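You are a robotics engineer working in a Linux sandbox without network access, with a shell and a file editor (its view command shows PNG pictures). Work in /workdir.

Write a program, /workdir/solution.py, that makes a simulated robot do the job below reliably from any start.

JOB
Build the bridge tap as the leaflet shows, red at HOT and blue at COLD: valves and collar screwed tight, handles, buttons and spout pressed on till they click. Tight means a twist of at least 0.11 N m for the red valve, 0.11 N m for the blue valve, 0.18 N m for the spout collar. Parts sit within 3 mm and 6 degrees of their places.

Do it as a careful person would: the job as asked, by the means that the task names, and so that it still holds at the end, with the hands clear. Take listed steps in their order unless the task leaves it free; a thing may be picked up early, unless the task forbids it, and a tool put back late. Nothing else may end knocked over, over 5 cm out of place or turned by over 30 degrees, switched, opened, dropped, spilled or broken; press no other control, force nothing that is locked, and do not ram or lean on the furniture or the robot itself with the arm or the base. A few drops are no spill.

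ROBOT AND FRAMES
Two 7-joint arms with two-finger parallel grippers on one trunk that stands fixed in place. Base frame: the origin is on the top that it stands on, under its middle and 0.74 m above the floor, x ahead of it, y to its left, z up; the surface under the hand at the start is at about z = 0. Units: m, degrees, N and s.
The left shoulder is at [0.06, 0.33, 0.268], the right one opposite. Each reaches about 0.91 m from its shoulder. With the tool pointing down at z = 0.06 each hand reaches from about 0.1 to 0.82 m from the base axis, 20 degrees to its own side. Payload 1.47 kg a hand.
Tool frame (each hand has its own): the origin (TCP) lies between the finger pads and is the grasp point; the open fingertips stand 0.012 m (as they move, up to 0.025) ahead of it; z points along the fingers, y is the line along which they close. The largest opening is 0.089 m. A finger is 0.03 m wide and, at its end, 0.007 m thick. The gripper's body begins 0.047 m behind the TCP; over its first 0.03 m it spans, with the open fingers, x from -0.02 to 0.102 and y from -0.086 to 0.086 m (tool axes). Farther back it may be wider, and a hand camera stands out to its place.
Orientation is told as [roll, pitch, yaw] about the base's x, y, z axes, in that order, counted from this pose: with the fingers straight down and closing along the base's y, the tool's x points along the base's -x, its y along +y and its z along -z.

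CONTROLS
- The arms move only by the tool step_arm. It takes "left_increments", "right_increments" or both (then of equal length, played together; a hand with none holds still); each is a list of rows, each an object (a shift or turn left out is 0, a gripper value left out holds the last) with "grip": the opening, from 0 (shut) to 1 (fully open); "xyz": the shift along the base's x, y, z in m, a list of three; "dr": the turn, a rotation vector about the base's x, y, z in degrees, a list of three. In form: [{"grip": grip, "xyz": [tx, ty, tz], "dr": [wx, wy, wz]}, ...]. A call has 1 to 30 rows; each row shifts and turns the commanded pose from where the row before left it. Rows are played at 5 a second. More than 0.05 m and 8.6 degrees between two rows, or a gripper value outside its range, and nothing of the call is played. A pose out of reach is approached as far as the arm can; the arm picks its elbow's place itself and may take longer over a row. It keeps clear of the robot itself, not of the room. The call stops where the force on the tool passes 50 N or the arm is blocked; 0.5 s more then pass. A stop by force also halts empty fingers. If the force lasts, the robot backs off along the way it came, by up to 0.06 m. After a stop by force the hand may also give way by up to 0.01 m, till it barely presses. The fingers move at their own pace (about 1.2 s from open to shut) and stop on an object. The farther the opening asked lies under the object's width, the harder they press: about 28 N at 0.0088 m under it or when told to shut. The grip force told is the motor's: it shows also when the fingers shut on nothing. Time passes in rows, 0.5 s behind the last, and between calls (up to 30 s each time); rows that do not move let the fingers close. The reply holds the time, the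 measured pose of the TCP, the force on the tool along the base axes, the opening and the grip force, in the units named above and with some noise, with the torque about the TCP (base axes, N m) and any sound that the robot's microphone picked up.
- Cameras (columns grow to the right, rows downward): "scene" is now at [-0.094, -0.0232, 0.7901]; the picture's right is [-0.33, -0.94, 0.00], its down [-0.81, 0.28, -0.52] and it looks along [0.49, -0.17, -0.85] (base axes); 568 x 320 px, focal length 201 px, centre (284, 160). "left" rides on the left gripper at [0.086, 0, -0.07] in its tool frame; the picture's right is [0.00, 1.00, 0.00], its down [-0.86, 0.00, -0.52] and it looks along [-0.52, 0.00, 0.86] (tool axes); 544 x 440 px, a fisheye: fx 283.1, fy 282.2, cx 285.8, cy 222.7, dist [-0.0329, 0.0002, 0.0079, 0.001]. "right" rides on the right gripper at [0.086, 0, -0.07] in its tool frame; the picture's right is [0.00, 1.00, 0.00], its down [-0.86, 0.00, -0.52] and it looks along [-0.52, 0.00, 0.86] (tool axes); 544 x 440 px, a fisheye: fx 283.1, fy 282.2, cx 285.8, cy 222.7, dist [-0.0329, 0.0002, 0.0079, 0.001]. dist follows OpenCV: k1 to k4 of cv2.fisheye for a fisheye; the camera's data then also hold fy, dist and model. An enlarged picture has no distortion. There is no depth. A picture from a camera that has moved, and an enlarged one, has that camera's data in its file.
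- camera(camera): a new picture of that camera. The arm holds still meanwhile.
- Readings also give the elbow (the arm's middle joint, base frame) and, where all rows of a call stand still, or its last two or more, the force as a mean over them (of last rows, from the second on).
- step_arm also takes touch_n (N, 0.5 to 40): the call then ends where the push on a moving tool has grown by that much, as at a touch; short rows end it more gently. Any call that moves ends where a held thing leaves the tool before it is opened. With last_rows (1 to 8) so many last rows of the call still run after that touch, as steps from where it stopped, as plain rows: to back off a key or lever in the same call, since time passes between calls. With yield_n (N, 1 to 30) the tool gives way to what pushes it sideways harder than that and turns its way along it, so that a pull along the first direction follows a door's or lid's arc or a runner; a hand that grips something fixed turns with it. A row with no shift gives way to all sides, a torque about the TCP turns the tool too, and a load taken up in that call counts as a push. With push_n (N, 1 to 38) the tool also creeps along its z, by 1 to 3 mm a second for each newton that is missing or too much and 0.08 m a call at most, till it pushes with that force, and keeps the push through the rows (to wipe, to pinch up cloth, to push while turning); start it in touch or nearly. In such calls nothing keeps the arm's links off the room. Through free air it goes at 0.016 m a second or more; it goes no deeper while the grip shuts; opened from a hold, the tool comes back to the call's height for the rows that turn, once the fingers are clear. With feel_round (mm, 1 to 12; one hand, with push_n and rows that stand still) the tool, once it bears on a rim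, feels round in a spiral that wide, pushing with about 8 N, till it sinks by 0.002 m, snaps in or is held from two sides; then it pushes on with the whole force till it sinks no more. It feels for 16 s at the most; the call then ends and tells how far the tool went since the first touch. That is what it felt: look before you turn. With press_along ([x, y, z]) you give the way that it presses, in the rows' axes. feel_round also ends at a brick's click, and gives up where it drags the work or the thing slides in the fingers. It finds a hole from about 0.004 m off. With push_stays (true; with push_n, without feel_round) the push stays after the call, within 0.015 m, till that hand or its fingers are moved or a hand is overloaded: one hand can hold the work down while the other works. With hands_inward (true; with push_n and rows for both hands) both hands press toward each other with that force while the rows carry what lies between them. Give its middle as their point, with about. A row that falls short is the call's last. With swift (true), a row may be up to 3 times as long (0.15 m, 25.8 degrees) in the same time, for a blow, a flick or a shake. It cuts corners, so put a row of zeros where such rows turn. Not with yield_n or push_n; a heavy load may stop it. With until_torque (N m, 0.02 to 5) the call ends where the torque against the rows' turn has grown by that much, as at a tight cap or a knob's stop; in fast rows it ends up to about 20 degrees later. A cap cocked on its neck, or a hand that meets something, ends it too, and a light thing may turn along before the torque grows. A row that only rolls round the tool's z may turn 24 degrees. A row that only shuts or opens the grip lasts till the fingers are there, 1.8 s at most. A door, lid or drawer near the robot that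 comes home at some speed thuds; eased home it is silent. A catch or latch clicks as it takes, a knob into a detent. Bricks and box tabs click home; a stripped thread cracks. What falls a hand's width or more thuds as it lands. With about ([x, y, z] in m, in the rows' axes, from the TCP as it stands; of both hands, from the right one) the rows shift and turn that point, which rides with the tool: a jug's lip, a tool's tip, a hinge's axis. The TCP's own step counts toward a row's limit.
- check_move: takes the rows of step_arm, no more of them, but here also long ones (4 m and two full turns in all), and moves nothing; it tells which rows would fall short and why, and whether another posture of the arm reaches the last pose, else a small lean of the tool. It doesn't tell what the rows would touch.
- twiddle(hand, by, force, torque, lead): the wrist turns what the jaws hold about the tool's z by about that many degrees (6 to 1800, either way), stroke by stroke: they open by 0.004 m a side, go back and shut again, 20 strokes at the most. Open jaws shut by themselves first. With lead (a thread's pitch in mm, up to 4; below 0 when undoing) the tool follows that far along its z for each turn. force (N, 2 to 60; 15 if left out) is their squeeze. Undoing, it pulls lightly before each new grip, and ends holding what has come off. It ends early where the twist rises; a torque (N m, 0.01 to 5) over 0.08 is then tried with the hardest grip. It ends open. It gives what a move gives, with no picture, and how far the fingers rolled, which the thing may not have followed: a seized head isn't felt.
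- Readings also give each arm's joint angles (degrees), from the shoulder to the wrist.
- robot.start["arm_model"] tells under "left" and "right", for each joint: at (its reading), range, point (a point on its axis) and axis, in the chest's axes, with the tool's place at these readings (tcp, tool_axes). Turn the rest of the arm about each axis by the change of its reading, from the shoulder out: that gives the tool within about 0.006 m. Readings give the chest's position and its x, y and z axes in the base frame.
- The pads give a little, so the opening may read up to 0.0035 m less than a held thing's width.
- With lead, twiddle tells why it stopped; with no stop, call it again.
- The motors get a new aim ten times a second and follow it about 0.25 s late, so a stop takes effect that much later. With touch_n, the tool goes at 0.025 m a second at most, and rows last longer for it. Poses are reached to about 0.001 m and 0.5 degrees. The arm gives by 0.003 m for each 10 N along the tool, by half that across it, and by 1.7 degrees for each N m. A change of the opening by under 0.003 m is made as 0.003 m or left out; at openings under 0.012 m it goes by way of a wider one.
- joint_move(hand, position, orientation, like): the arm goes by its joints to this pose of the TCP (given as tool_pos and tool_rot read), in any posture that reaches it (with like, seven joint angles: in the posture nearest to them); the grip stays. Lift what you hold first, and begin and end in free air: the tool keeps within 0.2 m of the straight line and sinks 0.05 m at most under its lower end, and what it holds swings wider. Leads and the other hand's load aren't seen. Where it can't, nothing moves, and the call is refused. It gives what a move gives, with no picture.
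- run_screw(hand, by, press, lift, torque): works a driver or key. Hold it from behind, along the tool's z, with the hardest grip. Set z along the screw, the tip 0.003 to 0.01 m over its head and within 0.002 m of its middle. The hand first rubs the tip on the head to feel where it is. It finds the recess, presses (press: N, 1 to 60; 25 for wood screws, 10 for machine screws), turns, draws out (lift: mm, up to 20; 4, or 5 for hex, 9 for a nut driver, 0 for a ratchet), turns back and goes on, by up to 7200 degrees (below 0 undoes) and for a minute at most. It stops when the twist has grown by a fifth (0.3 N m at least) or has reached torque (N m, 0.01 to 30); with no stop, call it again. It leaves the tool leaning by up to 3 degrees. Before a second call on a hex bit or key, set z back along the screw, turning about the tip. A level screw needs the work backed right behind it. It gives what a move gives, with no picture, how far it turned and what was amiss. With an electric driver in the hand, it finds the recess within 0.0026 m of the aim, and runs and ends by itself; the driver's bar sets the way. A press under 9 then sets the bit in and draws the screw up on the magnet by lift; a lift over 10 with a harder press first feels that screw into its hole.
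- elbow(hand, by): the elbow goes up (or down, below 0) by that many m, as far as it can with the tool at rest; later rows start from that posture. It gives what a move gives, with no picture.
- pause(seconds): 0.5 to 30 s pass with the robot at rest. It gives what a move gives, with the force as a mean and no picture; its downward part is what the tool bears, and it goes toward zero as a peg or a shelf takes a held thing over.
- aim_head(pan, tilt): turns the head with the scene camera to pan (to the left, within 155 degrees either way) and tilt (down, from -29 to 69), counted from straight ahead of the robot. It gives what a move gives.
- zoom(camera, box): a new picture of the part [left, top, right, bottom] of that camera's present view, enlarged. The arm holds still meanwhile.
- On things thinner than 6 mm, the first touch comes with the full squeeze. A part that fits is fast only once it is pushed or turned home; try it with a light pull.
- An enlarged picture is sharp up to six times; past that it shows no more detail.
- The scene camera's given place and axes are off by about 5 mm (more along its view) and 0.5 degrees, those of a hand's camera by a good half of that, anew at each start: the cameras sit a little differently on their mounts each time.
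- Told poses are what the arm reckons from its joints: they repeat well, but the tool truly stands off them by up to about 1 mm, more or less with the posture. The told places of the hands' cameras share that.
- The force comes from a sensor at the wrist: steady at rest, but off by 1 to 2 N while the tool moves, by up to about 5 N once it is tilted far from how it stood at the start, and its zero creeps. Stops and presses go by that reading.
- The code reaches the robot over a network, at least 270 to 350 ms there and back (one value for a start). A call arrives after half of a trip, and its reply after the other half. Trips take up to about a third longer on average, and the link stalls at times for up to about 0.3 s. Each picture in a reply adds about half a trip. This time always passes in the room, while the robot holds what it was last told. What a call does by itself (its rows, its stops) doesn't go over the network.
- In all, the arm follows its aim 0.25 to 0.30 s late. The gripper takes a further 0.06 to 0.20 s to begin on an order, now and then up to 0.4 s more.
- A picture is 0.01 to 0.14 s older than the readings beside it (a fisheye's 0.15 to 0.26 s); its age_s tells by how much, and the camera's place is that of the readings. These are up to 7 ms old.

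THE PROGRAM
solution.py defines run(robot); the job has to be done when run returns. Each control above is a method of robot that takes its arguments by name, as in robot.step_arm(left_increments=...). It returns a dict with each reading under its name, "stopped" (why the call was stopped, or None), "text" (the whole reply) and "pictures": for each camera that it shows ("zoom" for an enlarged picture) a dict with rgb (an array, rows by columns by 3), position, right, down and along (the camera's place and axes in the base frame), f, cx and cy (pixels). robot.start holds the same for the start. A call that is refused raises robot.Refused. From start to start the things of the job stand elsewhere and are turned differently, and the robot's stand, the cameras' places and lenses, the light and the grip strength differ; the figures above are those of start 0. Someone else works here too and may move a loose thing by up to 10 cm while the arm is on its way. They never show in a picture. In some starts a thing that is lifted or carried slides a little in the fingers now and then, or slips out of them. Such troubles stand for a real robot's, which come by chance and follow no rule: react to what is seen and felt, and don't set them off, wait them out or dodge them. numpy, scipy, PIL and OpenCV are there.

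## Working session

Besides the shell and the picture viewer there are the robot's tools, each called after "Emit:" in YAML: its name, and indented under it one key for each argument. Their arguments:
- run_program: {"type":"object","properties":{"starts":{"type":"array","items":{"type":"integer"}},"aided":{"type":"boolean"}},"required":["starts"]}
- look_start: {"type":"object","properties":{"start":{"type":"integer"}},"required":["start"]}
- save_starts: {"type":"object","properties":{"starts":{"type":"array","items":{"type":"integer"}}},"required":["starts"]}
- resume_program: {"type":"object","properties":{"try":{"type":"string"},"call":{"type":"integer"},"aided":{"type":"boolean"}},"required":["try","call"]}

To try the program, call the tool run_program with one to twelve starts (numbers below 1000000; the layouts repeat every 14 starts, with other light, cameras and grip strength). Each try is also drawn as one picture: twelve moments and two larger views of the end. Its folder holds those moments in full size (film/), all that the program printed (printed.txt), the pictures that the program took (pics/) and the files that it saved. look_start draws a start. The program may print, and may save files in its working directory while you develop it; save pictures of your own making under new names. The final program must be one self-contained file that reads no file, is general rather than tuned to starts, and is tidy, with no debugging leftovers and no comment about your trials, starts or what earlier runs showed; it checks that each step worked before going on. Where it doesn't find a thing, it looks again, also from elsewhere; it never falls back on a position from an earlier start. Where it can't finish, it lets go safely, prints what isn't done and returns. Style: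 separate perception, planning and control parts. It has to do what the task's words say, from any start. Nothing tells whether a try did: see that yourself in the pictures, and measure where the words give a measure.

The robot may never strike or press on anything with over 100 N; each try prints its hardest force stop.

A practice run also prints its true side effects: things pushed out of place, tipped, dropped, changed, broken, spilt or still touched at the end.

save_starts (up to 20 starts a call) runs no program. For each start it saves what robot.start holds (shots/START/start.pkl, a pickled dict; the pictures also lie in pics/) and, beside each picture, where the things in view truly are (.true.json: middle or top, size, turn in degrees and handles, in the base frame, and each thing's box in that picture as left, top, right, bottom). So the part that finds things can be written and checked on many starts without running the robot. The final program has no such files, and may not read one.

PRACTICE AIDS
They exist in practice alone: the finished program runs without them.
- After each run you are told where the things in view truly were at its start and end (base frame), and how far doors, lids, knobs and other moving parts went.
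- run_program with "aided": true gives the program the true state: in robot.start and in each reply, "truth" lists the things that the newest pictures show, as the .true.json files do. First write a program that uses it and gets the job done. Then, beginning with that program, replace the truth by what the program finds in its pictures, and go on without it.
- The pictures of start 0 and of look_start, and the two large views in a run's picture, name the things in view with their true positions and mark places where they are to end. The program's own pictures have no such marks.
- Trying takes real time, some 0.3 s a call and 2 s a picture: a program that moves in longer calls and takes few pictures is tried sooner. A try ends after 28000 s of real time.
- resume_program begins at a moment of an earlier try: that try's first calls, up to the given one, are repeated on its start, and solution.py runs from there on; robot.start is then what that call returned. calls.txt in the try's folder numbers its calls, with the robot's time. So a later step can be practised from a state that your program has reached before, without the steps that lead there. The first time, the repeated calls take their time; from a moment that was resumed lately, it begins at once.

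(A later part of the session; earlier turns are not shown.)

```bash
cd /workdir && for d in runs/0[5-7]*; do [ -f $d/out.txt ] && echo "$d $(grep -o 'MB \[[0-9]*' $d/out.txt) drag=$(grep -c DRAG $d/out.txt) under=$(grep -c 'pushed under' $d/out.txt) noway=$(grep -c NOWAY $d/out.txt) slow=$(grep -c 'slow route' $d/out.txt)"; done | awk '{gsub("\\[","",$3); if ($3>360) print}'; cat src/f_plan.py
```

```text
runs/052_start1 MB 402 drag=0 under=0 noway=0 slow=0
runs/053_start2 MB 362 drag=0 under=0 noway=0 slow=0
runs/056_start129 MB 399 drag=0 under=0 noway=0 slow=0
runs/059_start129 MB 403 drag=0 under=0 noway=0 slow=0
runs/060_start0 MB 611 drag=0 under=0 noway=14 slow=3
runs/060_start9 MB 405 drag=1 under=0 noway=1 slow=0
runs/062_start0 MB 716 drag=3 under=0 noway=0 slow=0
runs/062_start1 MB 454 drag=3 under=0 noway=0 slow=0
runs/062_start2 MB 389 drag=1 under=0 noway=0 slow=0
runs/063_start5 MB 362 drag=0 under=0 noway=0 slow=0
runs/066_start0 MB 768 drag=5 under=3 noway=0 slow=0
runs/066_start1 MB 608 drag=1 under=4 noway=0 slow=0
runs/066_start5 MB 650 drag=4 under=3 noway=0 slow=0
runs/070_start0 MB 425 drag=2 under=0 noway=297 slow=0
runs/070_start2 MB 581 drag=1 under=2 noway=0 slow=1
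runs/070_start3 MB 597 drag=0 under=2 noway=0 slow=0
class Space:
    """The free space of one arm while the other stands still. Clearances are net of safety margins.

    Elbow and hand stay above floor, for as long as it is not known what stands on the table.
    """

    def __init__(self, arm, other, blocks, gap, load=None, floor=-1.0):
        feet = [(pose(arm.shoulder * (1, side, 0)) @ place, half, corner)
                for side in (-1, 1) for place, half, corner in FOOT_ZONE.blocks]
        self.arm, self.obstacles, self.other, self.floor = arm, Obstacles(blocks + MAST.blocks + feet), other, floor
        self.gap, self.hand = gap, hand_cover(gap) if load is None else np.vstack([hand_cover(gap), load])
        self.hand_margin = np.where(self.hand[:, 2] > -0.035, 0.001, 0.004)
        self.link = np.r_[arm.link, np.full(len(self.hand), 7)]
        self.cover = np.vstack([arm.cover, np.c_[apply(arm.home, self.hand[:, :3]), self.hand[:, 3]]])
        self.margin = np.r_[np.full(len(arm.link), 0.01), self.hand_margin]
        self.bulky = (self.cover[:, 3] > 0.009) | (np.arange(len(self.link)) % 4 == 0)

    def hand_clearance(self, tools):
        """The clearance of the gripper alone at these tool poses."""
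        fixed, rooms = np.vstack([self.other, self.arm.cover[self.arm.link == 0]]), []
        for batch in np.array_split(tools, 1 + len(tools) // BATCH):
            spheres = carried(self.hand, batch)
            rooms.append(np.minimum((self.obstacles.clearance(spheres) - self.hand_margin).min(1),
                                    between(spheres[:, self.bulky[len(self.arm.link):]], fixed) - OWN_MARGIN))
        return np.concatenate(rooms)

    def within_reach(self, tools):
        """Which tool poses are not too far from the shoulder, nor like one that the arm has balked at."""
        good = np.linalg.norm(tools[..., :3, 3] - 0.25 * tools[..., :3, 2] - self.arm.shoulder, axis=-1) < 0.76
        for T in self.arm.balked:
            good &= np.linalg.norm((tools - T) * (0.04, 0.04, 0.04, 1), axis=(-2, -1)) > 0.02
        return good

    def clearance(self, Q):
        """The clearance of the whole arm in these postures."""
        if len(Q) > BATCH:
            return np.concatenate([self.clearance(Q[k:k + BATCH]) for k in range(0, len(Q), BATCH)])
        spheres = place_cover(self.arm.frames(Q), self.cover, self.link)
        moving = self.link >= 2
        least = (self.obstacles.clearance(spheres[:, moving]) - self.margin[moving]).min(1)
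        least = np.minimum(least, between(spheres[:, moving & self.bulky], self.other) - OWN_MARGIN)
        least = np.minimum(least, (spheres[..., 2] - spheres[..., 3])[:, self.link >= 3].min(1) - self.floor)
        for outer, inner in ((7, (0, 1, 2, 3, 4)), (6, (0, 1, 2)), (5, (0, 1)), (4, (0,))):
            a, b = spheres[:, (self.link == outer) & self.bulky], spheres[:, np.isin(self.link, inner)]
            least = np.minimum(least, between(a, b) - (OWN_MARGIN if outer >= 6 else 0.005))
        return least

    def narrowest(self, a, b, floor):
        """The least clearance on the joints' straight way between two postures, or one that is under a floor."""
        way, least = np.linspace(a, b, 2 + int(np.abs(b - a) @ JOINT_SWEEP / 0.02)), np.inf
        for k in range(min(3, len(way))):
            if least >= floor:
                least = min(least, self.clearance(way[k::3]).min())
        return least

    def stepping_stones(self, start, goal):
        """Postures that are likely to help on a way: both ends lifted or drawn back, and poised ones between them."""
        ends, stones = np.array([start, goal]), []
        for end, T in zip(ends, self.arm.tool(ends)):
            inward = unit((self.arm.shoulder - T[:3, 3]) * (1, 1, 0))
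            shifts = [UP * (height - T[2, 3]) for height in (0.15, 0.25, 0.35, 0.45) if height > T[2, 3]]
            shifts += [UP * 0.05, -0.05 * T[:3, 2], 0.1 * (UP - T[:3, 2]), 0.08 * (UP + inward)]
            postures, reached = self.arm.solve(np.array([shifted(T, shift) for shift in shifts]), [end] * len(shifts))
            stones += list(postures[reached])
        hubs = self.arm.poised(np.linspace(self.arm.bearing(start), self.arm.bearing(goal), 5))
        hubs[..., 6] = np.linspace(start[6], goal[6], 5)
        return np.vstack([*stones, *hubs, np.linspace(start, goal, 5)[1:-1]])

    def route(self, start, goal, trail, rng):
        """Postures from start to goal between which the joints can go straight, or None.

        The way is the shortest through a net of postures. Till the net holds one, it is widened, by the trail
        along which the arm has come and at random, and less clearance is asked for.
        """
        nodes, new, tested = np.array([start, goal]), self.stepping_stones(start, goal), {}
        for spread, wish in ((0.05, 15), (0.08, 15), (0.04, 8), (0.12, 8), (0.03, 2), (0.08, 2), (0.2, 2), (0.1, 2)):
            nodes = np.vstack([nodes, new[(self.arm.slack(new) > 3) & (self.clearance(new) > 0)]])
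            way = self.shortest(nodes, wish * MM, tested)
            if way is not None:
                return way
            parents = np.r_[(0, 1) * 8, rng.integers(len(nodes), size=20)]
            new = np.vstack([nodes[parents] + rng.normal(0, spread, (len(parents), 7)) / JOINT_SWEEP, *trail])
            trail = ()
        return None

    def shortest(self, nodes, wish, tested):
        """The shortest way from the first node to the second, low links counting for more.

        It keeps as clear as is wished, or as its ends are. tested keeps the clearances of links between nodes.
        """
        low, rooms = 30 * np.maximum(0.16 - self.arm.tool(nodes)[:, 2, 3], 0), self.clearance(nodes)
        lengths = 0.1 + cdist(nodes * JOINT_SWEEP, nodes * JOINT_SWEEP, "cityblock") * (1 + np.maximum.outer(low, low))
        tightest = np.minimum.outer(rooms, rooms)
        lengths[tightest < min(wish, *rooms[:2])] = np.inf
        need = np.minimum(wish, tightest - 0.002)
        for _ in range(120):
            for a, b in (link for link, room in tested.items() if room < need[link]):
                lengths[a, b] = lengths[b, a] = np.inf
            onward, way = dijkstra(lengths, indices=1, return_predecessors=True)[1], [0]
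            if onward[0] < 0:
                break
            while way[-1] != 1:
                way.append(onward[way[-1]])
            for link in zip(way, way[1:]):
                if link not in tested:
                    tested[link] = self.narrowest(*nodes[list(link)], min(need[link], 0.002))
                if tested[link] < need[link]:
                    break
            else:
                return nodes[way]
        return None

    def postures(self, chains, now, steady=False):
        """For chains of tool poses (n x m x 4 x 4), the best posture to begin each with, and its cost.

        With steady, the last joint is to be near the middle of its range.
        """
        chains = np.asarray(chains)
        costs, best = np.full(len(chains), np.inf), np.zeros((len(chains), 7))
        live = np.flatnonzero(self.within_reach(chains).all(1)) if len(chains) else []
        if len(live):
            live = live[self.hand_clearance(chains[live].reshape(-1, 4, 4)).reshape(len(live), -1).min(1) > 0]
        if len(live) == 0:
            return best, costs
        seeds = [np.vstack([now, self.arm.seeds(chains[i, 0])]) for i in live]
        owner = np.repeat(live, len(seeds[0]))
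        Q, good = self.arm.solve(chains[owner, 0], np.vstack(seeds), rounds=24, ease=0.3)
        track, owner = Q[good, None], owner[good]
        for k in range(1, chains.shape[1]):
            Q, good = self.arm.solve(chains[owner, k], track[:, -1], rounds=8)
            good &= np.abs(Q - track[:, -1])[:, :6].max(1) < 35
            track, owner = np.concatenate([track, Q[:, None]], 1)[good], owner[good]
        good = self.arm.slack(track).min(1) > 6
        track, owner = track[good], owner[good]
        cost = self.arm.strain(track.reshape(-1, 7)).reshape(track.shape[:2]).mean(1)
        cost += np.abs(track[:, 0] - now) @ JOINT_SWEEP * 0.25 + steady * np.abs(track[:, 0, 6]) / 60
        while (cost < costs[owner] - 0.1).any():
            order = np.argsort(cost)
            order = order[cost[order] < costs[owner[order]] - 0.1]
            next_ = order[np.unique(owner[order], return_index=True)[1]]
            room = self.clearance(track[next_].reshape(-1, 7)).reshape(len(next_), -1)
            total = cost[next_] + np.where(room > 0, 20 * np.maximum(0.015 - room, 0), np.inf).mean(1)
            better = total < costs[owner[next_]]
            best[owner[next_[better]]], costs[owner[next_[better]]] = track[next_[better], 0], total[better]
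            for i in next_:
                cost[(owner == owner[i]) & (np.abs(track[:, 0] - track[i, 0]).max(1) < 8)] = np.inf
        return best, costs
```

```bash
cd /workdir && cat src/g_grasp.py src/g_look.py; sed -n 95,208p src/e_arm.py
```

```text
HOVER = 0.05
OVERSHOOT = 0.0015


def shows_spigot(grasps):
    """At which grasps of the spout the hand's camera sees the spigot."""
    spigot = UP * 0.012
    local = np.einsum("ni,nij->nj", spigot - grasps[:, :3, 3], grasps[:, :3, :3])
    ahead = unit(local - MOUNT[:3, 3]) @ MOUNT[:3, 2] > np.cos(np.radians(38))
    return (ahead & ~blocked(MOUNT[:3, 3], local, hand_cover(BY_PIPE.width))
            & ~blocked(spigot, apply(grasps, MOUNT[None, :3, 3])[:, 0], cover_of(SPOUT.shape, np.eye(4))))


def off_bulges(hold, grasps):
    """At which grasps the pads keep off whatever stands out beyond their opening."""
    x, y, z = np.moveaxis((hold.shape.skin[0] - grasps[:, None, :3, 3]) @ grasps[:, :3, :3], 2, 0)
    beyond, behind = np.abs(y) - hold.width / 2, fingertip(hold.width) - z
    return ~((np.abs(x) < 0.016) & (beyond > 0.0004) & (beyond < 0.012) & (behind > -0.0005) & (behind < 0.04)).any(1)


@functools.lru_cache(maxsize=None)
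def grasps_of(hold, fine):
    """Tool poses in a part's frame, their costs, and for each the number of its direction."""
    tip, line, found = fingertip(hold.width), hold.line, []
    anchors = line[12::12] if hold is BY_PIPE else line.mean(0, keepdims=True)
    depths = (2.5, 4, 6, 8.5, 12, 16) if fine else (4, 6, 8.5, 12, 16, 22)
    across, tilts = range(-15, 16, 3) if fine else (0, -6, 6, -11, 11), range(-165, 181, 15)
    if hold is BY_BALLS:
        depths, across, tilts = (6.5, 8.5), (0,), (0, -10, 10, 170, 180, 190)
    offsets = np.array([(x * MM, 0, depth * MM - tip) for depth in depths for x in across])
    frames = hold.frames or about_axis(*range(0, 360, 6 if fine else 20))
    for way, (frame, tilt) in enumerate(itertools.product(frames, tilts)):
        axes = frame @ TOOL_DOWN @ spin((0, 1, 0), tilt)
        places = (anchors[:, None] + offsets @ axes.T).reshape(-1, 3)
        x, y, z = np.moveaxis((line - places[:, None]) @ axes, 2, 0)
        on = (np.abs(x) < 0.0135) & (np.abs(y) < hold.width / 2 + 0.001) & (z < tip - 0.002) & (z > tip - 0.036)
        count = np.maximum(on.sum(1), 1)
        edge = np.maximum((z * on).sum(1) / count - tip + 0.008, 0) + 0.3 * np.abs((x * on).sum(1)) / count
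        depth = np.tile(offsets[:, 2] + tip, len(anchors))
        costs = 1 - np.minimum(count, 24) / min(len(line), 24) + 60 * edge + 2 * depth
        poses = np.tile(pose(axes=axes), (len(places), 1, 1))
        poses[:, :3, 3] = places
        if hold is BY_PIPE:
            costs += 6 * ~shows_spigot(poses)
        good = on.sum(1) >= hold.cover
        if hold.shape:
            good[good] = off_bulges(hold, poses[good])
        found.append((poses[good], costs[good], np.full(good.sum(), way)))
    return [np.concatenate(column) for column in zip(*found)]


def pinch_on(thing):
    """A hold for a thing that lies where none of its own can be used: the pads close on it from any side."""
    spread = apply(thing.place, thing.kind.shape.cloud) - thing.middle
    girth = 2 * np.linalg.norm(spread[:, :2], axis=1).max()
    line = apply(inverse(thing.place), thing.middle + np.outer((0, 0.3, 0.6), UP) * spread[:, 2].max())
    frames = tuple(thing.place[:3, :3].T @ axes @ spin((0, 1, 0), lean)
                   for axes in about_axis(*range(0, 360, 10)) for lean in (0, 7.5))
    return Hold(0.013, girth, line, 1, frames)


def backed(tool, distance):
    """A pose on the way by which the open hand comes to a grasp and withdraws from it."""
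    return shifted(tool, distance * unit(UP - tool[:3, 2]))


def pickable(thing, hold, fine):
    """The grasps of a thing that come from above, with their costs and directions."""
    grasps, costs, ways = grasps_of(hold, fine)
    tools = thing.place @ grasps
    slopes = np.abs(tools[:, 2, :3])
    lowest = tools[:, 2, 3] - slopes @ (0.012, hold.width / 2 + 0.008, fingertip(hold.width))
    steepest = 0.75 if fine and thing.place[2, 2] < 0.7 else 0.3
    good = (tools[:, 2, 2] < -0.45) & (slopes[:, 1] < steepest) & (lowest > 0)
    return grasps[good], (costs + 2.5 * (1 + tools[:, 2, 2]) + 4 * slopes[:, 1])[good], ways[good]


def tightness(space, tools, standoff):
    """The cost of how near the gripper comes to things at these grasps and on its way to them and away."""
    costs, ways = np.zeros(len(tools)), unit(UP - tools[:, :3, 2])
    for shifts in [ways * distance for distance in np.linspace(0, standoff, round(standoff / 0.02) + 1)] + [UP * 0.025]:
        free, moved = np.isfinite(costs), tools.copy()
        moved[:, :3, 3] += shifts
        if free.any():
            room = space.hand_clearance(moved[free])
            costs[free] = np.maximum(costs[free], np.where(room > 0, 300 * np.maximum(0.004 - room, 0), np.inf))
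    return costs


def pick_chain(tool, kind):
    return [backed(tool, kind.standoff), tool, raised(tool, HOVER)]


def place_chain(tool, kind, rise):
    return [raised(tool, rise), raised(tool, rise / 2), tool, backed(tool, kind.standoff)]


@dataclass
class Transfer:
    """A way to take a thing and put it elsewhere: the grasp, the posture to begin from, the opening and the goals."""
    cost: float = np.inf
    hold: Hold = None
    grasp: np.ndarray = None
    posture: np.ndarray = None
    gap: float = 0.0
    goals: np.ndarray = None


def lean_costs(goals, grasps):
    """For each goal and grasp, the cost of holding the tool other than pointing down; it may not point up."""
    slope = goals[:, 2, :3] @ grasps[:, :3, 2].T
    return np.where(slope < 0.1, 1 + slope, np.inf)


def plan_placing(space, now, kind, grasp, goals, rise):
    """Of the goals for a held part, the best one, the posture above it and the cost."""
    leans = lean_costs(goals, grasp[None])[:, 0]
    goals = goals[leans < leans.min() + 0.02]
    goals = goals[space.hand_clearance(goals @ grasp) > 0] if len(goals) else goals
    for batch in (goals[k::1 + len(goals) // 10] for k in range(min(len(goals), 1 + len(goals) // 10))):
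        postures, costs = space.postures([place_chain(T @ grasp, kind, rise) for T in batch], now)
        if np.isfinite(costs).any():
            return batch[costs.argmin()], postures[costs.argmin()], costs.min()
    return None, None, np.inf


def has_room(space, goals, grasp):
    """Whether the hand with this grasp is free at one of the goals that suit the grasp best."""
    best = lean_costs(goals, grasp[None])[:, 0].argsort()[:24]
    return space.hand_clearance(goals[best] @ grasp).max() > 0


def plan_transfer(space, laden, now, thing, hold, goals, rise, fine):
    """A good way for an arm to take a thing to one of some poses; laden is its free space once it has the thing."""
    best, tried = Transfer(), 0
    grasps, costs, ways = pickable(thing, hold, fine)
    if len(grasps) == 0 or len(goals) == 0:
        return best
    costs = costs + lean_costs(goals, grasps).min(0)
    costs[~space.within_reach(thing.place @ grasps)] = np.inf
    lowest = {way: costs[ways == way].min() for way in np.unique(ways[np.isfinite(costs)])}
    queue = sorted(lowest, key=lowest.get)
    for batch in (queue[k:k + 18] for k in range(0, len(queue), 18)):
        if lowest[batch[0]] + 1 > best.cost or tried >= 12:
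            break
        index = np.flatnonzero(np.isin(ways, batch))
        costs[index] += tightness(space, thing.place @ grasps[index], thing.kind.standoff)
        index = index[np.argsort(costs[index])][:np.isfinite(costs[index]).sum()]
        leaders = index[np.unique(ways[index], return_index=True)[1]]
        postures, efforts = space.postures([pick_chain(thing.place @ grasps[i], thing.kind) for i in leaders], now)
        for k in np.argsort(costs[leaders] + efforts)[:np.isfinite(efforts).sum()]:
            if costs[leaders[k]] + efforts[k] + 0.6 > best.cost or tried >= (3 if best.hold else 12):
                break
            i = next((i for i in index[ways[index] == ways[leaders[k]]] if has_room(laden, goals, grasps[i])), None)
            if i is not None:
                tried += 1
                total = costs[i] + efforts[k] + plan_placing(laden, postures[k], thing.kind, grasps[i], goals, rise)[2]
                if total < best.cost:
                    best = Transfer(total, hold, grasps[i], postures[k], space.gap, goals)
    return best


def alike(kind, T):
    """The poses in which a part does as well as in this one."""
    return np.array([T @ turned(UP, turn) for turn in range(0, 360, kind.period if kind.period > 60 else 20)])


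def free_spots(table, obstacles, near, feet, avoid, count=5):
    """Places on the table with room around them: close to a point, far from the robot's feet, not at one to avoid."""
    cells = table.cells(0.02)
    cells = cells[(table.inside(cells) > 0.1) & (np.linalg.norm((cells - avoid)[:, :2], axis=1) > 0.03)]
    room = obstacles.clearance(np.c_[cells + UP * 0.02, np.zeros(len(cells))], 0.09)
    cramped = np.maximum(0.28 - cdist(cells[:, :2], feet[:, :2]), 0).sum(1)
    costs, spots = np.linalg.norm(cells - near, axis=1) + 4 * (0.09 - room) + 2 * cramped, []
    costs[room < 0.045] = np.inf
    while len(spots) < count and np.isfinite(costs).any():
        spots.append(cells[costs.argmin()])
        costs[np.linalg.norm(cells - spots[-1], axis=1) < 0.1] = np.inf
    return spots


def poses_at(shape, spots, turns, height=0.0005):
    """Poses in which a shape is just over the table at these spots, turned in these ways and about the vertical."""
    axes = [spin(UP, yaw) @ R for R in turns for yaw in range(0, 360, 45)]
    return np.array([settled(shape, pose(spot - R @ shape.middle, R), height) for spot in spots for R in axes])


def put_downs(kind, spots, height=0.0005):
    """Sets of poses in which a part may be let go on the table at these spots, the most useful first.

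    A part that is let go on an edge tips over from there, onto its foot or its side.
    """
    def tilted(tilt):
        return [(tilt, roll) for roll in range(30 * (kind.period == 60), 360 if tilt % 180 else 1, kind.period or 20)]

    tilts = (0, 30, 60, 75, 180) if kind is HANDLE else (0, 30, 90, 105, 180) if kind.falls else (90,)
    for option in [kind.falls] if kind is SPOUT else map(tilted, tilts):
        yield poses_at(kind.shape, spots, [spin((0, 1, 0), tilt) @ spin(UP, roll) for tilt, roll in option], height)


def clearing_shifts(thing, obstacles, table):
    """The shifts that would give a thing more room, the best first. On the tap's base, the room above it counts."""
    points = apply(thing.place, thing.kind.shape.skin[0][::3])
    points = points + UP * 0.04 * (points[:, 2].min() > 0.015)
    shifts = np.array([length * level(way) for length in (0.035, 0.024, 0.013) for way in range(0, 360, 15)])
    spheres = np.pad(points + np.linspace(0, shifts, 8)[:, :, None], ((0, 0), (0, 0), (0, 0), (0, 1)))
    room = np.array([obstacles.clearance(stage, 0.3) for stage in spheres])
    gains = room.min(2).mean(0) + 0.3 * np.minimum(table.inside(thing.middle + shifts), 0.15)
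    return [shifts[k] for k in np.argsort(-gains) if (room[-1, k] - room[0, k]).mean() > 0.002]


def on_top(points, shift, lean):
    """Tool poses in which shut fingertips that lean so far rest on top of a thing with these points."""
    upper = points[points[:, 2] > points[:, 2].max() - 0.001]
    top = np.r_[np.median(upper[:, :2], axis=0), upper[:, 2].max() + 0.001]
    ways, turns = (range(0, 360, 30), range(0, 360, 90)) if lean else ([0], range(0, 360, 30))
    return [touching(top + off * shift, axes)
            for off in (0, 0.12) for way in ways for axes in leant(turned(UP, way), [lean], turns)]


def from_behind(points, way):
    """Tool poses in which the shut fingertips are about to push a thing with these points along a way."""
    foot, tools = np.r_[points[:, :2].mean(0), points[:, 2].min() + 0.004], []
    for off in (-30, 0, 30):
        for axes in leant(turned(UP, heading(way) + off), (-30, -45, -60, -75), (0, 90, 180, 270)):
            tips = apply(touching(foot, axes), fingers_shape(0.0).cloud)
            lead = (tips[tips[:, 2] < points[:, 2].max() + 0.004] @ way).max() - (points @ way).min()
            tools.append(touching(foot - lead * way, axes))
    return tools


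def ways_to_shift(thing, shifts, tries):
    """Shifts of a thing, each with chains of tool poses that make it. Each try begins with another manner."""
    points = apply(thing.place, thing.kind.shape.skin[0])
    manners = collections.deque([((shift, on_top(points, shift, 0), UP * 0.01) for shift in shifts[:6]),
                                 ((shift, from_behind(points, unit(shift)), -0.005 * unit(shift)) for shift in shifts),
                                 ((shift, on_top(points, shift, 40), UP * 0.01) for shift in shifts[:6])])
    manners.rotate(-tries)
    for shift, tools, back in itertools.chain(*manners):
        yield shift, [[shifted(T, back - 0.04 * T[:3, 2]), shifted(T, back), T, shifted(T, shift)] for T in tools]


def way_out(thing, tap):
    """The shift that brings a thing on the tap's base out from under the bridge; zero if it is not there."""
    points = apply(inverse(tap.place) @ thing.place, thing.kind.shape.skin[0])
    side, half = np.sign(points[:, 0].mean()), np.array([0.022, PILLAR_SPACING + 0.022, 0.025])
    under = points[(np.abs(points - UP * 0.053) < half).all(1)]
    return (half[0] - (side * under[:, 0]).min()) * side * tap.place[:3, 0] + UP * 0.003 if len(under) else np.zeros(3)


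def from_above(T, height, gap):
    """The tool pointing down the axis of a thing at T, with its fingertips at a height above the foot."""
    return T @ pose(UP * (height + fingertip(gap)), TOOL_DOWN)


def leant(place, leans, turns):
    """Axes of a tool over a thing at a pose: turned about its own z, and leant about the thing's y."""
    return [place[:3, :3] @ spin((0, 1, 0), lean) @ spin(UP, turn) @ TOOL_DOWN for lean in leans for turn in turns]


def touching(point, axes):
    """The pose of a tool with these axes whose shut fingertips touch a point from above."""
    tips = fingers_shape(0.0).cloud @ axes.T
    return pose(point - tips[tips[:, 2] < tips[:, 2].min() + 0.0002].mean(0), axes)


def plan_strokes(space, now, grips, standoff):
    """For turning a part by the last joint from one of these grips: the cost, the first posture and the stroke."""
    postures, costs = space.postures([[raised(T, standoff), T] for T in grips], now, steady=True)
    for stroke in (240, 120, 60):
        for i in np.argsort(costs)[:np.isfinite(costs).sum()]:
            low = space.arm.solve(grips[i], postures[[i]])[0][0]
            sweep = np.outer(np.linspace(-stroke / 2, stroke / 2, stroke // 10 + 1), np.eye(7)[6]) * space.arm.roll
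            passed = np.vstack([low + sweep, postures[[i]] + sweep[0]])
            if abs(low[6]) + stroke / 2 < 152 and space.clearance(passed).min() > 0:
                return costs[i] + 240 / stroke, postures[i] + sweep[0], stroke
    return np.inf, None, 0


LOOKING_GAP = 0.016
MOUNT = pose((0.086, 0, -0.07), axes_from((-0.5172, 0, 0.8559), (0, 1, 0)))


def in_sight(camera, spheres, obstacles, cells):
    """Which points just above the table a hand's camera would see from a pose."""
    eye, local = camera[:3, 3], apply(inverse(camera), cells)
    seen = (np.abs(local[:, :2]).max(1) < 0.85 * local[:, 2]) & ~blocked(eye, cells, spheres + (0, 0, 0, 0.008))
    share = np.array([0.02, 0.04, 0.06, 0.08, 0.1, 0.15, 0.21])[:, None, None] / eye[2]
    along = np.pad(cells[seen] * (1 - share) + eye * share, ((0, 0), (0, 0), (0, 1)), constant_values=0.006)
    seen[seen] = (obstacles.clearance(along, 0.001) > 0).all(0)
    return seen


def best_lookout(space, now, screens, eyes, cells, interest):
    """The posture with the camera at one of the eyes that shows most of interest: gain, posture and cells seen."""
    best = (0.0, None, None)
    eyes = eyes[np.linalg.norm(eyes - space.arm.shoulder, axis=1) < 0.75]
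    if len(eyes) == 0:
        return best
    cameras = np.array([pose(eye, axes_from(-UP, level(turn))) for eye in eyes for turn in range(0, 360, 45)])
    tools = cameras @ inverse(MOUNT)
    free = (space.hand_clearance(tools) > 0.01) & space.within_reach(tools)
    cameras, tools = cameras[free], tools[free]
    grippers = carried(space.hand[space.bulky[len(space.arm.link):]], tools)
    gains = np.array([interest @ in_sight(camera, np.vstack([gripper, space.other]), screens, cells)
                      for camera, gripper in zip(cameras, grippers)])
    for batch in np.array_split(np.argsort(-gains), 1 + len(gains) // 24):
        if len(batch) == 0 or gains[batch[0]] * 0.85 <= best[0]:
            break
        for camera, posture, cost in zip(cameras[batch], *space.postures(tools[batch, None], now)):
            if np.isfinite(cost):
                seen = in_sight(camera, np.vstack([space.arm.spheres(posture, space.gap), space.other]), screens, cells)
                best = max(best, (interest @ seen / (1 + 0.1 * cost), posture, seen), key=lambda found: found[0])
    return best


def handiness(table, cells):
    """How likely things are to be set out at these points: most so between the robot and the table's middle."""
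    return np.exp(-(np.linalg.norm(cells - table.place[:3, 3] / 2, axis=1) / 0.7) ** 2)


def plan_berth(space, now, table):
    """A posture in which an arm waits, as little as can be in the way of work on the table."""
    cells = table.cells(0.035)
    weights = handiness(table, cells) ** 4
    postures = space.arm.poised(np.arange(-165, 170, 5))[:2].reshape(-1, 7)
    turns = np.linspace(space.arm.poised([space.arm.bearing(now)])[0], postures * np.eye(7)[0] + POISED[0], 12)
    room = np.minimum(space.clearance(turns.reshape(-1, 7)).reshape(12, -1).min(0), space.clearance(postures) - 0.015)
    spheres = place_cover(space.arm.frames(postures), space.arm.cover, space.arm.link)[:, space.arm.link >= 3]
    nearness = [np.exp(-cdist(cells[:, :2], arm[:, :2]).min(1) / 0.12) @ weights / weights.sum() for arm in spheres]
    outside = np.maximum(-0.15 - table.inside(space.arm.tool(postures)[:, :3, 3]), 0)
    return postures[(nearness + 0.2 * outside + 0.0002 * np.abs(postures[:, 0]) + (room < 0.005)).argmin()]


            rest = error[..., None] - J @ push[..., None]
            Jt = J.transpose(0, 2, 1)
            move = np.degrees(push + (Jt @ np.linalg.solve(J @ Jt + damping, rest))[..., 0])
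            Q += move / np.maximum(1, np.abs(move).max(1, keepdims=True) / 25)
            if ease:
                Q[:, ::2] = wrap(Q[:, ::2])
                Q[:, 1::2] = np.clip(Q[:, 1::2], self.low[1::2], self.high[1::2])

    def poised(self, bearings):
        """The poised postures, turned to each of these compass angles: 3 x n x 7."""
        return POISED[:, None] + np.outer(wrap(self.sense * np.asarray(bearings)), np.eye(7)[0])

    def bearing(self, posture):
        """The compass angle of the wrist from the shoulder."""
        return heading(apply(self.frames([posture])[0, 5], self.points[5]) - self.shoulder)

    def seeds(self, goal):
        """Elbow-up postures that face the goal, to start the search from."""
        towards = heading(goal[:3, 3] - 0.2 * goal[:3, 2] - self.shoulder)
        near = apart(goal[:3, 3], self.shoulder) < 0.42
        wrists = ((0, 60), (90, 60), (-90, 60), (170, -50), (-170, -50), (0, -30))
        Q = np.array([[self.sense * (towards + swing), -35 if near else 10, -self.sense * swing,
                       150 if near else 110, roll, bend, 0]
                      for swing in (0, -50, 50) for roll, bend in wrists], float)
        T = self.tool(Q)
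        twist = np.arctan2(T[:, :3, 1] @ goal[:3, 0], T[:, :3, 0] @ goal[:3, 0])
        Q[:, 6] = np.degrees(twist) * self.roll
        Q[:, ::2] = wrap(Q[:, ::2])
        return Q


# Capsules that cover the right arm in its all-zero posture: link, both ends and radius,
# in mm from the shoulder. The left arm is its mirror image.
LINK_COVER = (
    (0, (0, 0, -250), (0, 0, -110), 52), (0, (0, 0, -275), (0, 0, -275), 66), (0, (-60, 0, -235), (-85, 0, -235), 30),
    (1, (0, 0, -100), (0, 0, -20), 51), (1, (0, -14, 0), (0, 30, 0), 53),
    (2, (0, 72, -5), (0, 72, 110), 51), (2, (0, 60, 110), (0, 0, 110), 50), (2, (0, 0, 110), (0, 0, 180), 47),
    (3, (0, 0, 180), (10, 10, 245), 46), (3, (10, 10, 245), (52, 25, 293), 47), (3, (52, 25, 293), (52, -40, 293), 49),
    (4, (52, -66, 293), (-22, -66, 372), 49), (4, (-22, -60, 372), (-22, -5, 378), 47),
    (4, (-25, 0, 378), (-25, 0, 480), 42),
    (5, (-25, -3, 480), (-25, -52, 565), 39), (5, (-25, -52, 565), (-25, -54, 640), 39),
    (6, (-25, -15, 635), (-25, 15, 635), 42), (6, (-25, 0, 640), (-101, 0, 632), 43),
    (6, (-60, 0, 662), (-60, 0, 662), 43), (6, (-101, 0, 635), (-101, 0, 745), 41))


def beads(start, end, radius, spacing=0.7):
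    """Spheres (x, y, z, radius in m) along a capsule that is given in mm."""
    count = 1 + int(np.ceil(np.linalg.norm(np.subtract(end, start)) / (radius * spacing)))
    return np.c_[np.linspace(start, end, count), np.full(count, radius)] * MM


def cover_of(shape, place):
    """Spheres around a shape that stands at this pose."""
    spheres = []
    for T, half, corner in shape.blocks:
        radius, length = np.hypot(*half[:2]) + corner, max(half[2] - corner / 2, 0)
        ends = apply(place @ T, [UP * length, -UP * length]) / MM
        spheres.append(beads(*ends, 1.12 * radius / MM, spacing=1.5))
    return np.vstack(spheres)


def finger_cover(gap):
    """Spheres that cover the ends of the fingers at an opening, in the tool frame."""
    half, tip = gap / 2 / MM, fingertip(gap) / MM
    return np.vstack([beads((x, side * (half + 3.5), tip - 3.8), (x, side * (half + 3.5), tip - 30), 4.0, spacing=1.4)
                      for side in (-1, 1) for x in (-12.5, -4, 4, 12.5)])


def hand_cover(gap):
    """Spheres that cover the gripper at an opening, in the tool frame."""
    half, tip = gap / 2 / MM, fingertip(gap) / MM
    swing = np.arcsin((half - 9) / 55) + 0.4
    capsules = [((89, 0, -79), (89, 0, -79), 23), ((75, 0, -90), (40, 0, -115), 10),
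                ((-46, 0, -82), (-46, 0, -98), 22), ((0, -14, -112), (0, 14, -112), 38),
                ((0, -42, -146), (0, 42, -146), 15), ((0, -18, -82), (0, 18, -82), 33),
                ((0, -26, -62), (0, 26, -62), 23), ((19, -28, -56), (19, 28, -56), 12)]
    for side in (-1, 1):
        knee = (0, side * (35 + 44 * np.sin(swing)), -91 + 44 * np.cos(swing))
        capsules += [((0, side * (half + 6), tip - 19), (0, side * (half + 10), tip - 44), 9.5),
                     ((0, side * (half + 12), tip - 48), knee, 14), (knee, (0, side * 35, -91), 13)]
    return np.vstack([beads(*capsule, spacing=1.4) for capsule in capsules] + [finger_cover(gap)])


def carried(spheres, poses):
    """The spheres (n x m x 4) at each of n poses."""
    moved = np.tile(spheres, (len(poses), 1, 1))
    moved[..., :3] = apply(poses, spheres[:, :3])
    return moved


def place_cover(frames, cover, link):
    """The spheres of a cover (n x m x 4) for n sets of link motions."""
    spheres = np.tile(cover, (len(frames), 1, 1))
    for k in np.unique(link):
        spheres[:, link == k] = carried(cover[link == k], frames[:, k])
    return spheres


def between(a, b):
    """For each set of spheres in a, the least distance to the spheres b (one set, or one for each)."""
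    p, q = a[..., :3], np.swapaxes(b[..., :3], -1, -2)
    squares = (p ** 2).sum(-1)[..., None] + (q ** 2).sum(-2)[..., None, :] - 2 * p @ q
    return (np.sqrt(np.abs(squares)) - a[..., 3:] - b[..., None, :, 3]).min((-1, -2))


# Roughly how far the arm's end moves for each degree of each joint.
JOINT_SWEEP = np.radians([0.55, 0.55, 0.45, 0.5, 0.25, 0.28, 0.1])
# The robot refuses to bring its own links nearer to each other than about this, or to enter the zone round a foot.
OWN_MARGIN = 0.018
FOOT_ZONE = Shape([Lathe([(82, 20), (82, 100)])], 0.02)
# So many poses are tested at a time, which bounds the memory that it takes.
BATCH = 60
```

```bash
cd /workdir && cat rp.py t91.py t88.py; cat src/b_room.py | head -60; sed -n 150,290p src/a_head.py
```

```text
"""offline replay of a run's views"""
import glob,pickle,numpy as np,cv2,sys,os,re
from PIL import Image
from dev import *
S=load()
KINDS={k.name:k for k in S.BLOCKS+S.PARTS+(S.TAP,S.LEAFLET)}
class Run:
    def __init__(s,name):
        s.dir=sorted(glob.glob('/workdir/runs/*%s'%name))[-1] if not os.path.isdir('/workdir/runs/'+name) else '/workdir/runs/'+name
        d=pickle.load(open(s.dir+'/log.pkl','rb')); s.meta={v['id']:v for v in d['views']}; s.events=d['events']
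        s.pics=sorted(glob.glob(s.dir+'/pics/*_zoom.png'),key=lambda f:int(os.path.basename(f).split('_')[0]))
    def rgb(s,i):
        f=s.dir+'/v%03d.jpg'%i
        return np.array(Image.open(f if os.path.exists(f) else s.pics[i-1]).convert('RGB'))
    def view(s,i):
        if isinstance(i,tuple): return S.stitched([s.view(k) for k in i])
        m=s.meta[i]
        v=S.View(dict(rgb=s.rgb(i),f=m['f'],cx=m['cx'],cy=m['cy']),m['camera'],m['body'],[(S.fingers_shape(m['gap']),m['tool'])]); v.id=i
        return v
    def event(s,kind,view):
        return next(e for e in s.events if e['kind']==kind and (e['view']==view or isinstance(e['view'],tuple) and view in e['view']))
def thing(p): return S.Thing(KINDS[p[0]],p[1].copy(),p[2])
def world(d):
    w=S.World(np.array([[0.06,0.33,0],[0.06,-0.33,0]])); w.table=S.Table(d['table'][0],*(2*d['table'][1])); w.tap=d['tap'] and thing(d['tap']); w.leaflet=d['leaflet'] and thing(d['leaflet']); w.hot=d['hot']
    w.loose=[thing(p) for p in d['loose']]; w.mounted={S.SEATS[k]:thing(p) for k,p in d['mounted'].items()}; w.fallen={KINDS[n] for n in d['fallen']}
    return w
def montage(ims,cols,out='m.png',size=544):
    ims=[cv2.resize(i,(size,size),interpolation=cv2.INTER_AREA) if i.shape[:2]!=(size,size) else i for i in ims]
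    while len(ims)%cols: ims.append(np.zeros_like(ims[0]))
    cv2.imwrite(out,np.vstack([np.hstack(ims[k:k+cols]) for k in range(0,len(ims),cols)]))
def show(r,i,overlay=True):
    ev=[e for e in r.events if e['view']==i or isinstance(e['view'],tuple) and i in e['view']]
    v=r.view(ev[0]['view'] if ev else i); im=draw(S,v,[],gamma=0.8); held=[]
    for e in ev if overlay else []:
        if e['kind']=='held':
            t,sh=S.in_fingers(v,thing(e['thing']),v.screens[0][1]); held=[t.screen]; draw(S,v,[t.screen],col=(255,255,0),im=im)
        if e['kind']=='align':
            w=world(e['world']); seat=S.SEATS[e['seat']]; sc=[(seat.kind.shape,p) for p in e['screens']]
            z,_=w.align(v,seat,sc); bb=[(t.kind.shape,S.raised(t.place,z)) for t in w.built]; draw(S,v,bb,bb+sc,im=im)
        if e['kind']=='on_seat':
            w=world(e['world']); t=w.on_seat(v,S.SEATS[e['seat']],e['rise']); draw(S,v,[t.screen] if t else [],[x.screen for x in w.built],col=(255,0,255),im=im)
        if e['kind']=='update':
            w=world(e['world']); draw(S,v,[t.screen for t in w.loose],col=(0,0,255),im=im); won=w.update(v); draw(S,v,[t.screen for t in won+w.fixed],im=im)
    cv2.putText(im,str(i),(5,20),0,0.7,(0,255,255),2)
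    return im
if __name__=='__main__':
    a=sys.argv[1:]; plain='-p' in a; a=[x for x in a if x!='-p']; ims=[]
    for x in a:
        if not x.isdigit(): r=Run(x)
        else: ims.append(show(r,int(x),not plain))
    montage(ims,min(3,len(ims)) if len(ims)!=4 else 2)
from rp import *
import time
r=Run(sys.argv[1]); kind=KINDS[sys.argv[2]]; ims=[]
for i in map(int,sys.argv[3:]):
    e=r.event('update',i); w=world(e['world']); v=r.view(e['view']); t0=time.time()
    won=w.update(v)
    print(i,[(round(S.angle(t.place[:3,2],S.UP)),(t.middle*1000).round(1),round(t.trust,2)) for t in won if t.kind is kind],'%.0fs'%(time.time()-t0))
    ims.append(draw(S,v,[t.screen for t in won],[t.screen for t in w.fixed],gamma=0.8))
cv2.imwrite(sys.argv[1]+'.png',np.hstack([cv2.resize(i,(544,544),interpolation=cv2.INTER_AREA) for i in ims]))
from rp import *
r=Run(sys.argv[1]); kind=KINDS[sys.argv[2]]
old=S.refined
def ref(views,th,others,slacks=()):
    new=old(views,th,others,slacks)
    if th.kind is kind:
        print('   ',round(S.angle(th.place[:3,2],S.UP)),round(S.heading(th.place[:3,2])),(th.middle*1000).round(1),'->',round(S.angle(new.place[:3,2],S.UP)),(new.middle*1000).round(1),{k:round(float(x),2) for k,x in vars(S.rate(EV[0],new)).items()},'%.1f'%(S.rate(EV[0],new).merit*1e6))
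    return new
S.refined=ref
ow=S.winners; EV=[0]
def win(ev,g):
    EV[0]=ev
    print('  guesses',[(round(S.angle(t.place[:3,2],S.UP)),(t.middle*1000).round().tolist(),'%.0f'%(a*1e6)) for a,t in g if t.kind is kind and S.apart(t.middle,(0.383,-0.304))<0.02]); return ow(ev,g)
S.winners=win
for i in map(int,sys.argv[3:]):
    e=r.event('update',i); w=world(e['world']); v=r.view(e['view'])
    print([(round(S.angle(t.place[:3,2],S.UP)),round(t.trust,2),round(S.share_seen(v,t,w.things),2)) for t in w.known(kind)])
    won=w.update(v)
    print(i,[(round(S.angle(t.place[:3,2],S.UP)),(t.middle*1000).round(1),round(t.trust,2)) for t in won if t.kind is kind])
class Obstacles:
    """Rounded boxes to keep clear of."""

    def __init__(self, blocks):
        places, halves, corners = (np.array(column) for column in zip(*blocks))
        self.centres, self.axes, self.halves, self.corners = places[:, :3, 3], places[:, :3, :3], halves, corners
        self.radii = np.linalg.norm(halves, axis=1) + corners

    def clearance(self, spheres, far=0.04):
        """How far each sphere is from the nearest box; far at the most."""
        flat = spheres.reshape(-1, 4)
        low, high = (flat[:, :3] - flat[:, 3:]).min(0, initial=9), (flat[:, :3] + flat[:, 3:]).max(0, initial=-9)
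        outside = np.linalg.norm(np.clip(self.centres, low, high) - self.centres, axis=1)
        near = np.flatnonzero(outside < self.radii + far)
        i, k = np.nonzero(cdist(flat[:, :3], self.centres[near]) < flat[:, 3:] + self.radii[near] + far)
        k = near[k]
        q = np.abs(np.einsum("ni,nij->nj", flat[i, :3] - self.centres[k], self.axes[k])) - self.halves[k]
        side = np.hypot(*np.maximum(q[:, :2], 0).T) + np.minimum(q[:, :2].max(1), 0) - self.corners[k]
        gap = np.hypot(np.maximum(side, 0), np.maximum(q[:, 2], 0)) + np.minimum(np.maximum(side, q[:, 2]), 0)
        least = np.full(len(flat), far)
        np.minimum.at(least, i, gap - flat[i, 3])
        return least.reshape(spheres.shape[:-1])


class Table:
    """The table top: x runs towards the wall behind it."""

    def __init__(self, place, depth, width):
        self.place, self.half = place, np.array([depth, width]) / 2

    def inside(self, points):
        """How far points are within the table's edges."""
        return (self.half - np.abs(apply(inverse(self.place), points)[..., :2])).min(-1)

    def cells(self, spacing):
        """Points spread evenly over the top."""
        x, y = (np.arange(spacing - half, half - spacing / 2, spacing) for half in self.half)
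        return apply(self.place, np.stack(np.meshgrid(x, y, [0.0]), -1).reshape(-1, 3))

    def blocks(self):
        """The top itself, the wall behind it and whatever stands at its ends."""
        x, y = self.half
        return [(self.place @ pose(centre), half, 0.0) for centre, half in (
            ((0, 0, -0.5), (2, 2, 0.5)), ((x + 0.48, 0, 1), (0.5, 2, 1)),
            ((0, y + 0.55, 0), (2, 0.5, 0.2)), ((0, -y - 0.55, 0), (2, 0.5, 0.2)))]


def blocks_of(things):
    return [(thing.place @ place, half, corner) for thing in things for place, half, corner in thing.kind.shape.blocks]


        round_ = profile[:, 0] > 0
        steep = (np.abs(np.roll(profile[:, 1], -1) - profile[:, 1]) > 1e-5) & round_
        hoops = [a[round_ & (not self.smooth)].reshape(-1, 3) for a in (rings, beside, faces, np.roll(faces, 1, 0))]
        seams = [a[steep].reshape(-1, 3) for a in (rings, above, faces, np.roll(faces, 1, 1))]
        return [np.vstack(pair) for pair in zip(hoops, seams)]

    def holds(self, p, skin):
        r = np.hypot(p[..., 0], p[..., 1])
        z = p[..., 2]
        inner = np.interp(z, self.bore[:, 1], self.bore[:, 0])
        return ((z > self.outer[0, 1] + skin) & (z < self.outer[-1, 1] - skin)
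                & (r < np.interp(z, self.outer[:, 1], self.outer[:, 0]) - skin)
                & ((r > inner + skin) | (inner == 0)))

    def hides(self, points, eye):
        """Which points this piece hides from an eye; all in the piece's own frame."""
        low, high = self.outer[[0, -1], 1]
        rays, towards = unit(eye - points), UP * (low + high) / 2 - points
        nearest = (towards * rays).sum(1)
        inside = self.outer[:, 0].max() ** 2 + (high - low) ** 2 / 4 - (towards ** 2).sum(1) + nearest ** 2
        half = np.sqrt(np.maximum(inside, 0))
        first = np.maximum(nearest - half, 0.0005)
        last = np.minimum(nearest + half, np.linalg.norm(eye - points, axis=1))
        met = last > first
        depth = first[met, None] + (last - first)[met, None] * np.linspace(0, 1, 28) ** 1.5
        met[met] = self.holds(points[met, None] + rays[met, None] * depth[..., None], 0.0003).any(1)
        return met

    def lumps(self):
        """Point sets whose convex hulls make up the body."""
        rings = self.rings(self.outer)[:, ::max(1, self.sides // 24)]
        return [rings[i:i + 2].reshape(-1, 3) for i in range(len(rings) - 1)]

    def block(self):
        """The pose, half sizes and corner radius of a rounded box around the body."""
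        low, high = self.outer[[0, -1], 1]
        return self.place @ pose(UP * (low + high) / 2), (0, 0, (high - low) / 2), self.outer[:, 0].max()


class Prism:
    """A convex outline (anticlockwise, mm) drawn out along z between two heights."""

    def __init__(self, outline, low, high, place=None, colour="wood"):
        self.outline = np.array(outline, float) * MM
        self.low, self.high = min(low, high) * MM, max(low, high) * MM
        side = unit(np.roll(self.outline, -1, 0) - self.outline)
        self.normals = np.c_[side[:, 1], -side[:, 0], np.zeros(len(side))]
        self.faces = np.vstack([self.normals, UP, -UP])
        self.bounds = np.r_[(self.outline * self.normals[:, :2]).sum(1), self.high, -self.low]
        self.place = np.eye(4) if place is None else place
        self.colour = colour

    def ring(self, z):
        return np.c_[self.outline, np.full(len(self.outline), z)]

    def edges(self):
        foot, top, up = self.ring(self.low), self.ring(self.high), np.tile(UP, (len(self.outline), 1))
        return [np.vstack(column) for column in zip(
            (foot, np.roll(foot, -1, 0), self.normals, -up), (top, np.roll(top, -1, 0), self.normals, up),
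            (foot, top, self.normals, np.roll(self.normals, 1, 0)))]

    def holds(self, p, skin):
        return (p @ self.faces.T < self.bounds - skin).all(-1)

    def hides(self, points, eye):
        rate = (eye - points) @ self.faces.T + 1e-12
        share = (self.bounds - 0.0003 - points @ self.faces.T) / rate
        return np.where(rate < 0, share, 0).max(1, initial=0) < np.where(rate > 0, share, 1).min(1, initial=1)

    def lumps(self):
        return [np.vstack([self.ring(self.low), self.ring(self.high)])]

    def block(self):
        low, high = np.r_[self.outline.min(0), self.low], np.r_[self.outline.max(0), self.high]
        return self.place @ pose((low + high) / 2), (high - low) / 2, 0.0


def rectangle(x0, x1, y0, y1, corner=0.0):
    """The outline of a rectangle, with rounded corners if a radius is given."""
    centres = ((x1 - corner, y1 - corner), (x0 + corner, y1 - corner),
               (x0 + corner, y0 + corner), (x1 - corner, y0 + corner))
    return [(x, y) + corner * level(90 * k + a)[:2]
            for k, (x, y) in enumerate(centres) for a in ((0, 30, 60, 90) if corner else (0,))]


class Shape:
    """A rigid thing made of pieces, with sample points along all of its edges."""

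    def __init__(self, pieces, spacing=0.0015):
        self.pieces = pieces
        rows = []
        for piece in pieces:
            start, end, left, right = piece.edges()
            count = np.maximum(1, (np.linalg.norm(end - start, axis=1) / spacing + 0.13).astype(int))
            edge = np.repeat(np.arange(len(count)), count)
            along = np.concatenate([(np.arange(n) + 0.5) / n for n in count])[:, None]
            axes = piece.place[:3, :3].T
            rows.append((apply(piece.place, start[edge] * (1 - along) + end[edge] * along),
                         unit(end - start)[edge] @ axes, left[edge] @ axes, right[edge] @ axes))
        self.points, self.tangents, self.left, self.right = (np.concatenate(column) for column in zip(*rows))
        self.sharp = (self.left * self.right).sum(1) < np.cos(np.radians(38))
        self.lumps = [(apply(p.place, lump), p.colour) for p in pieces for lump in p.lumps()]
        self.colours = sorted({piece.colour for piece in pieces})
        self.blocks = [piece.block() for piece in pieces]
        self.cloud = np.vstack([lump for lump, _ in self.lumps])
        self.middle = (self.cloud.min(0) + self.cloud.max(0)) / 2
        self.radius = np.linalg.norm(self.cloud - self.middle, axis=1).max()

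    def skin(self):
        """Points spread over the surface, their normals and colours, and the area that each stands for."""
        hulls = [(ConvexHull(lump, qhull_options="QJ"), colour) for lump, colour in self.lumps]
        corners = np.vstack([hull.points[hull.simplices] for hull, _ in hulls])
        normals = np.vstack([hull.equations[:, :3] for hull, _ in hulls])
        colours = np.concatenate([np.full(len(hull.simplices), COLOURS.index(c)) for hull, c in hulls])
        areas = np.linalg.norm(np.cross(corners[:, 1] - corners[:, 0], corners[:, 2] - corners[:, 0]), axis=1) / 2
        face = np.searchsorted(np.cumsum(areas), (np.arange(8000) + 0.5) / 8000 * areas.sum())
        points = np.einsum("nk,nki->ni", np.random.default_rng(0).dirichlet((1, 1, 1), len(face)), corners[face])
        true = np.flatnonzero(self.holds(points - 0.0005 * normals[face], 0)
                              & ~self.holds(points + 0.0005 * normals[face], 0))
        kept = true[np.linspace(0, len(true) - 1, 840).astype(int)]
        return points[kept], normals[face[kept]], colours[face[kept]], areas.sum() * len(true) / 8000 / len(kept)

    @property
    def main_colour(self):
        return np.bincount(self.skin[2]).argmax()

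    def holds(self, points, skin):
        """Which points are inside by more than skin."""
        return np.any([piece.holds(apply(inverse(piece.place), points), skin) for piece in self.pieces], axis=0)

    def hides(self, points, eye):
        """Which points this shape hides from an eye; all in the shape's own frame."""
        hidden = np.zeros(len(points), bool)
        near = np.linalg.norm(np.cross(self.middle - points, unit(eye - points)), axis=1) < self.radius
        for piece in self.pieces if near.any() else ():
            into, rest = inverse(piece.place), near & ~hidden
            hidden[rest] = piece.hides(apply(into, points[rest]), apply(into, eye))
        return hidden
```

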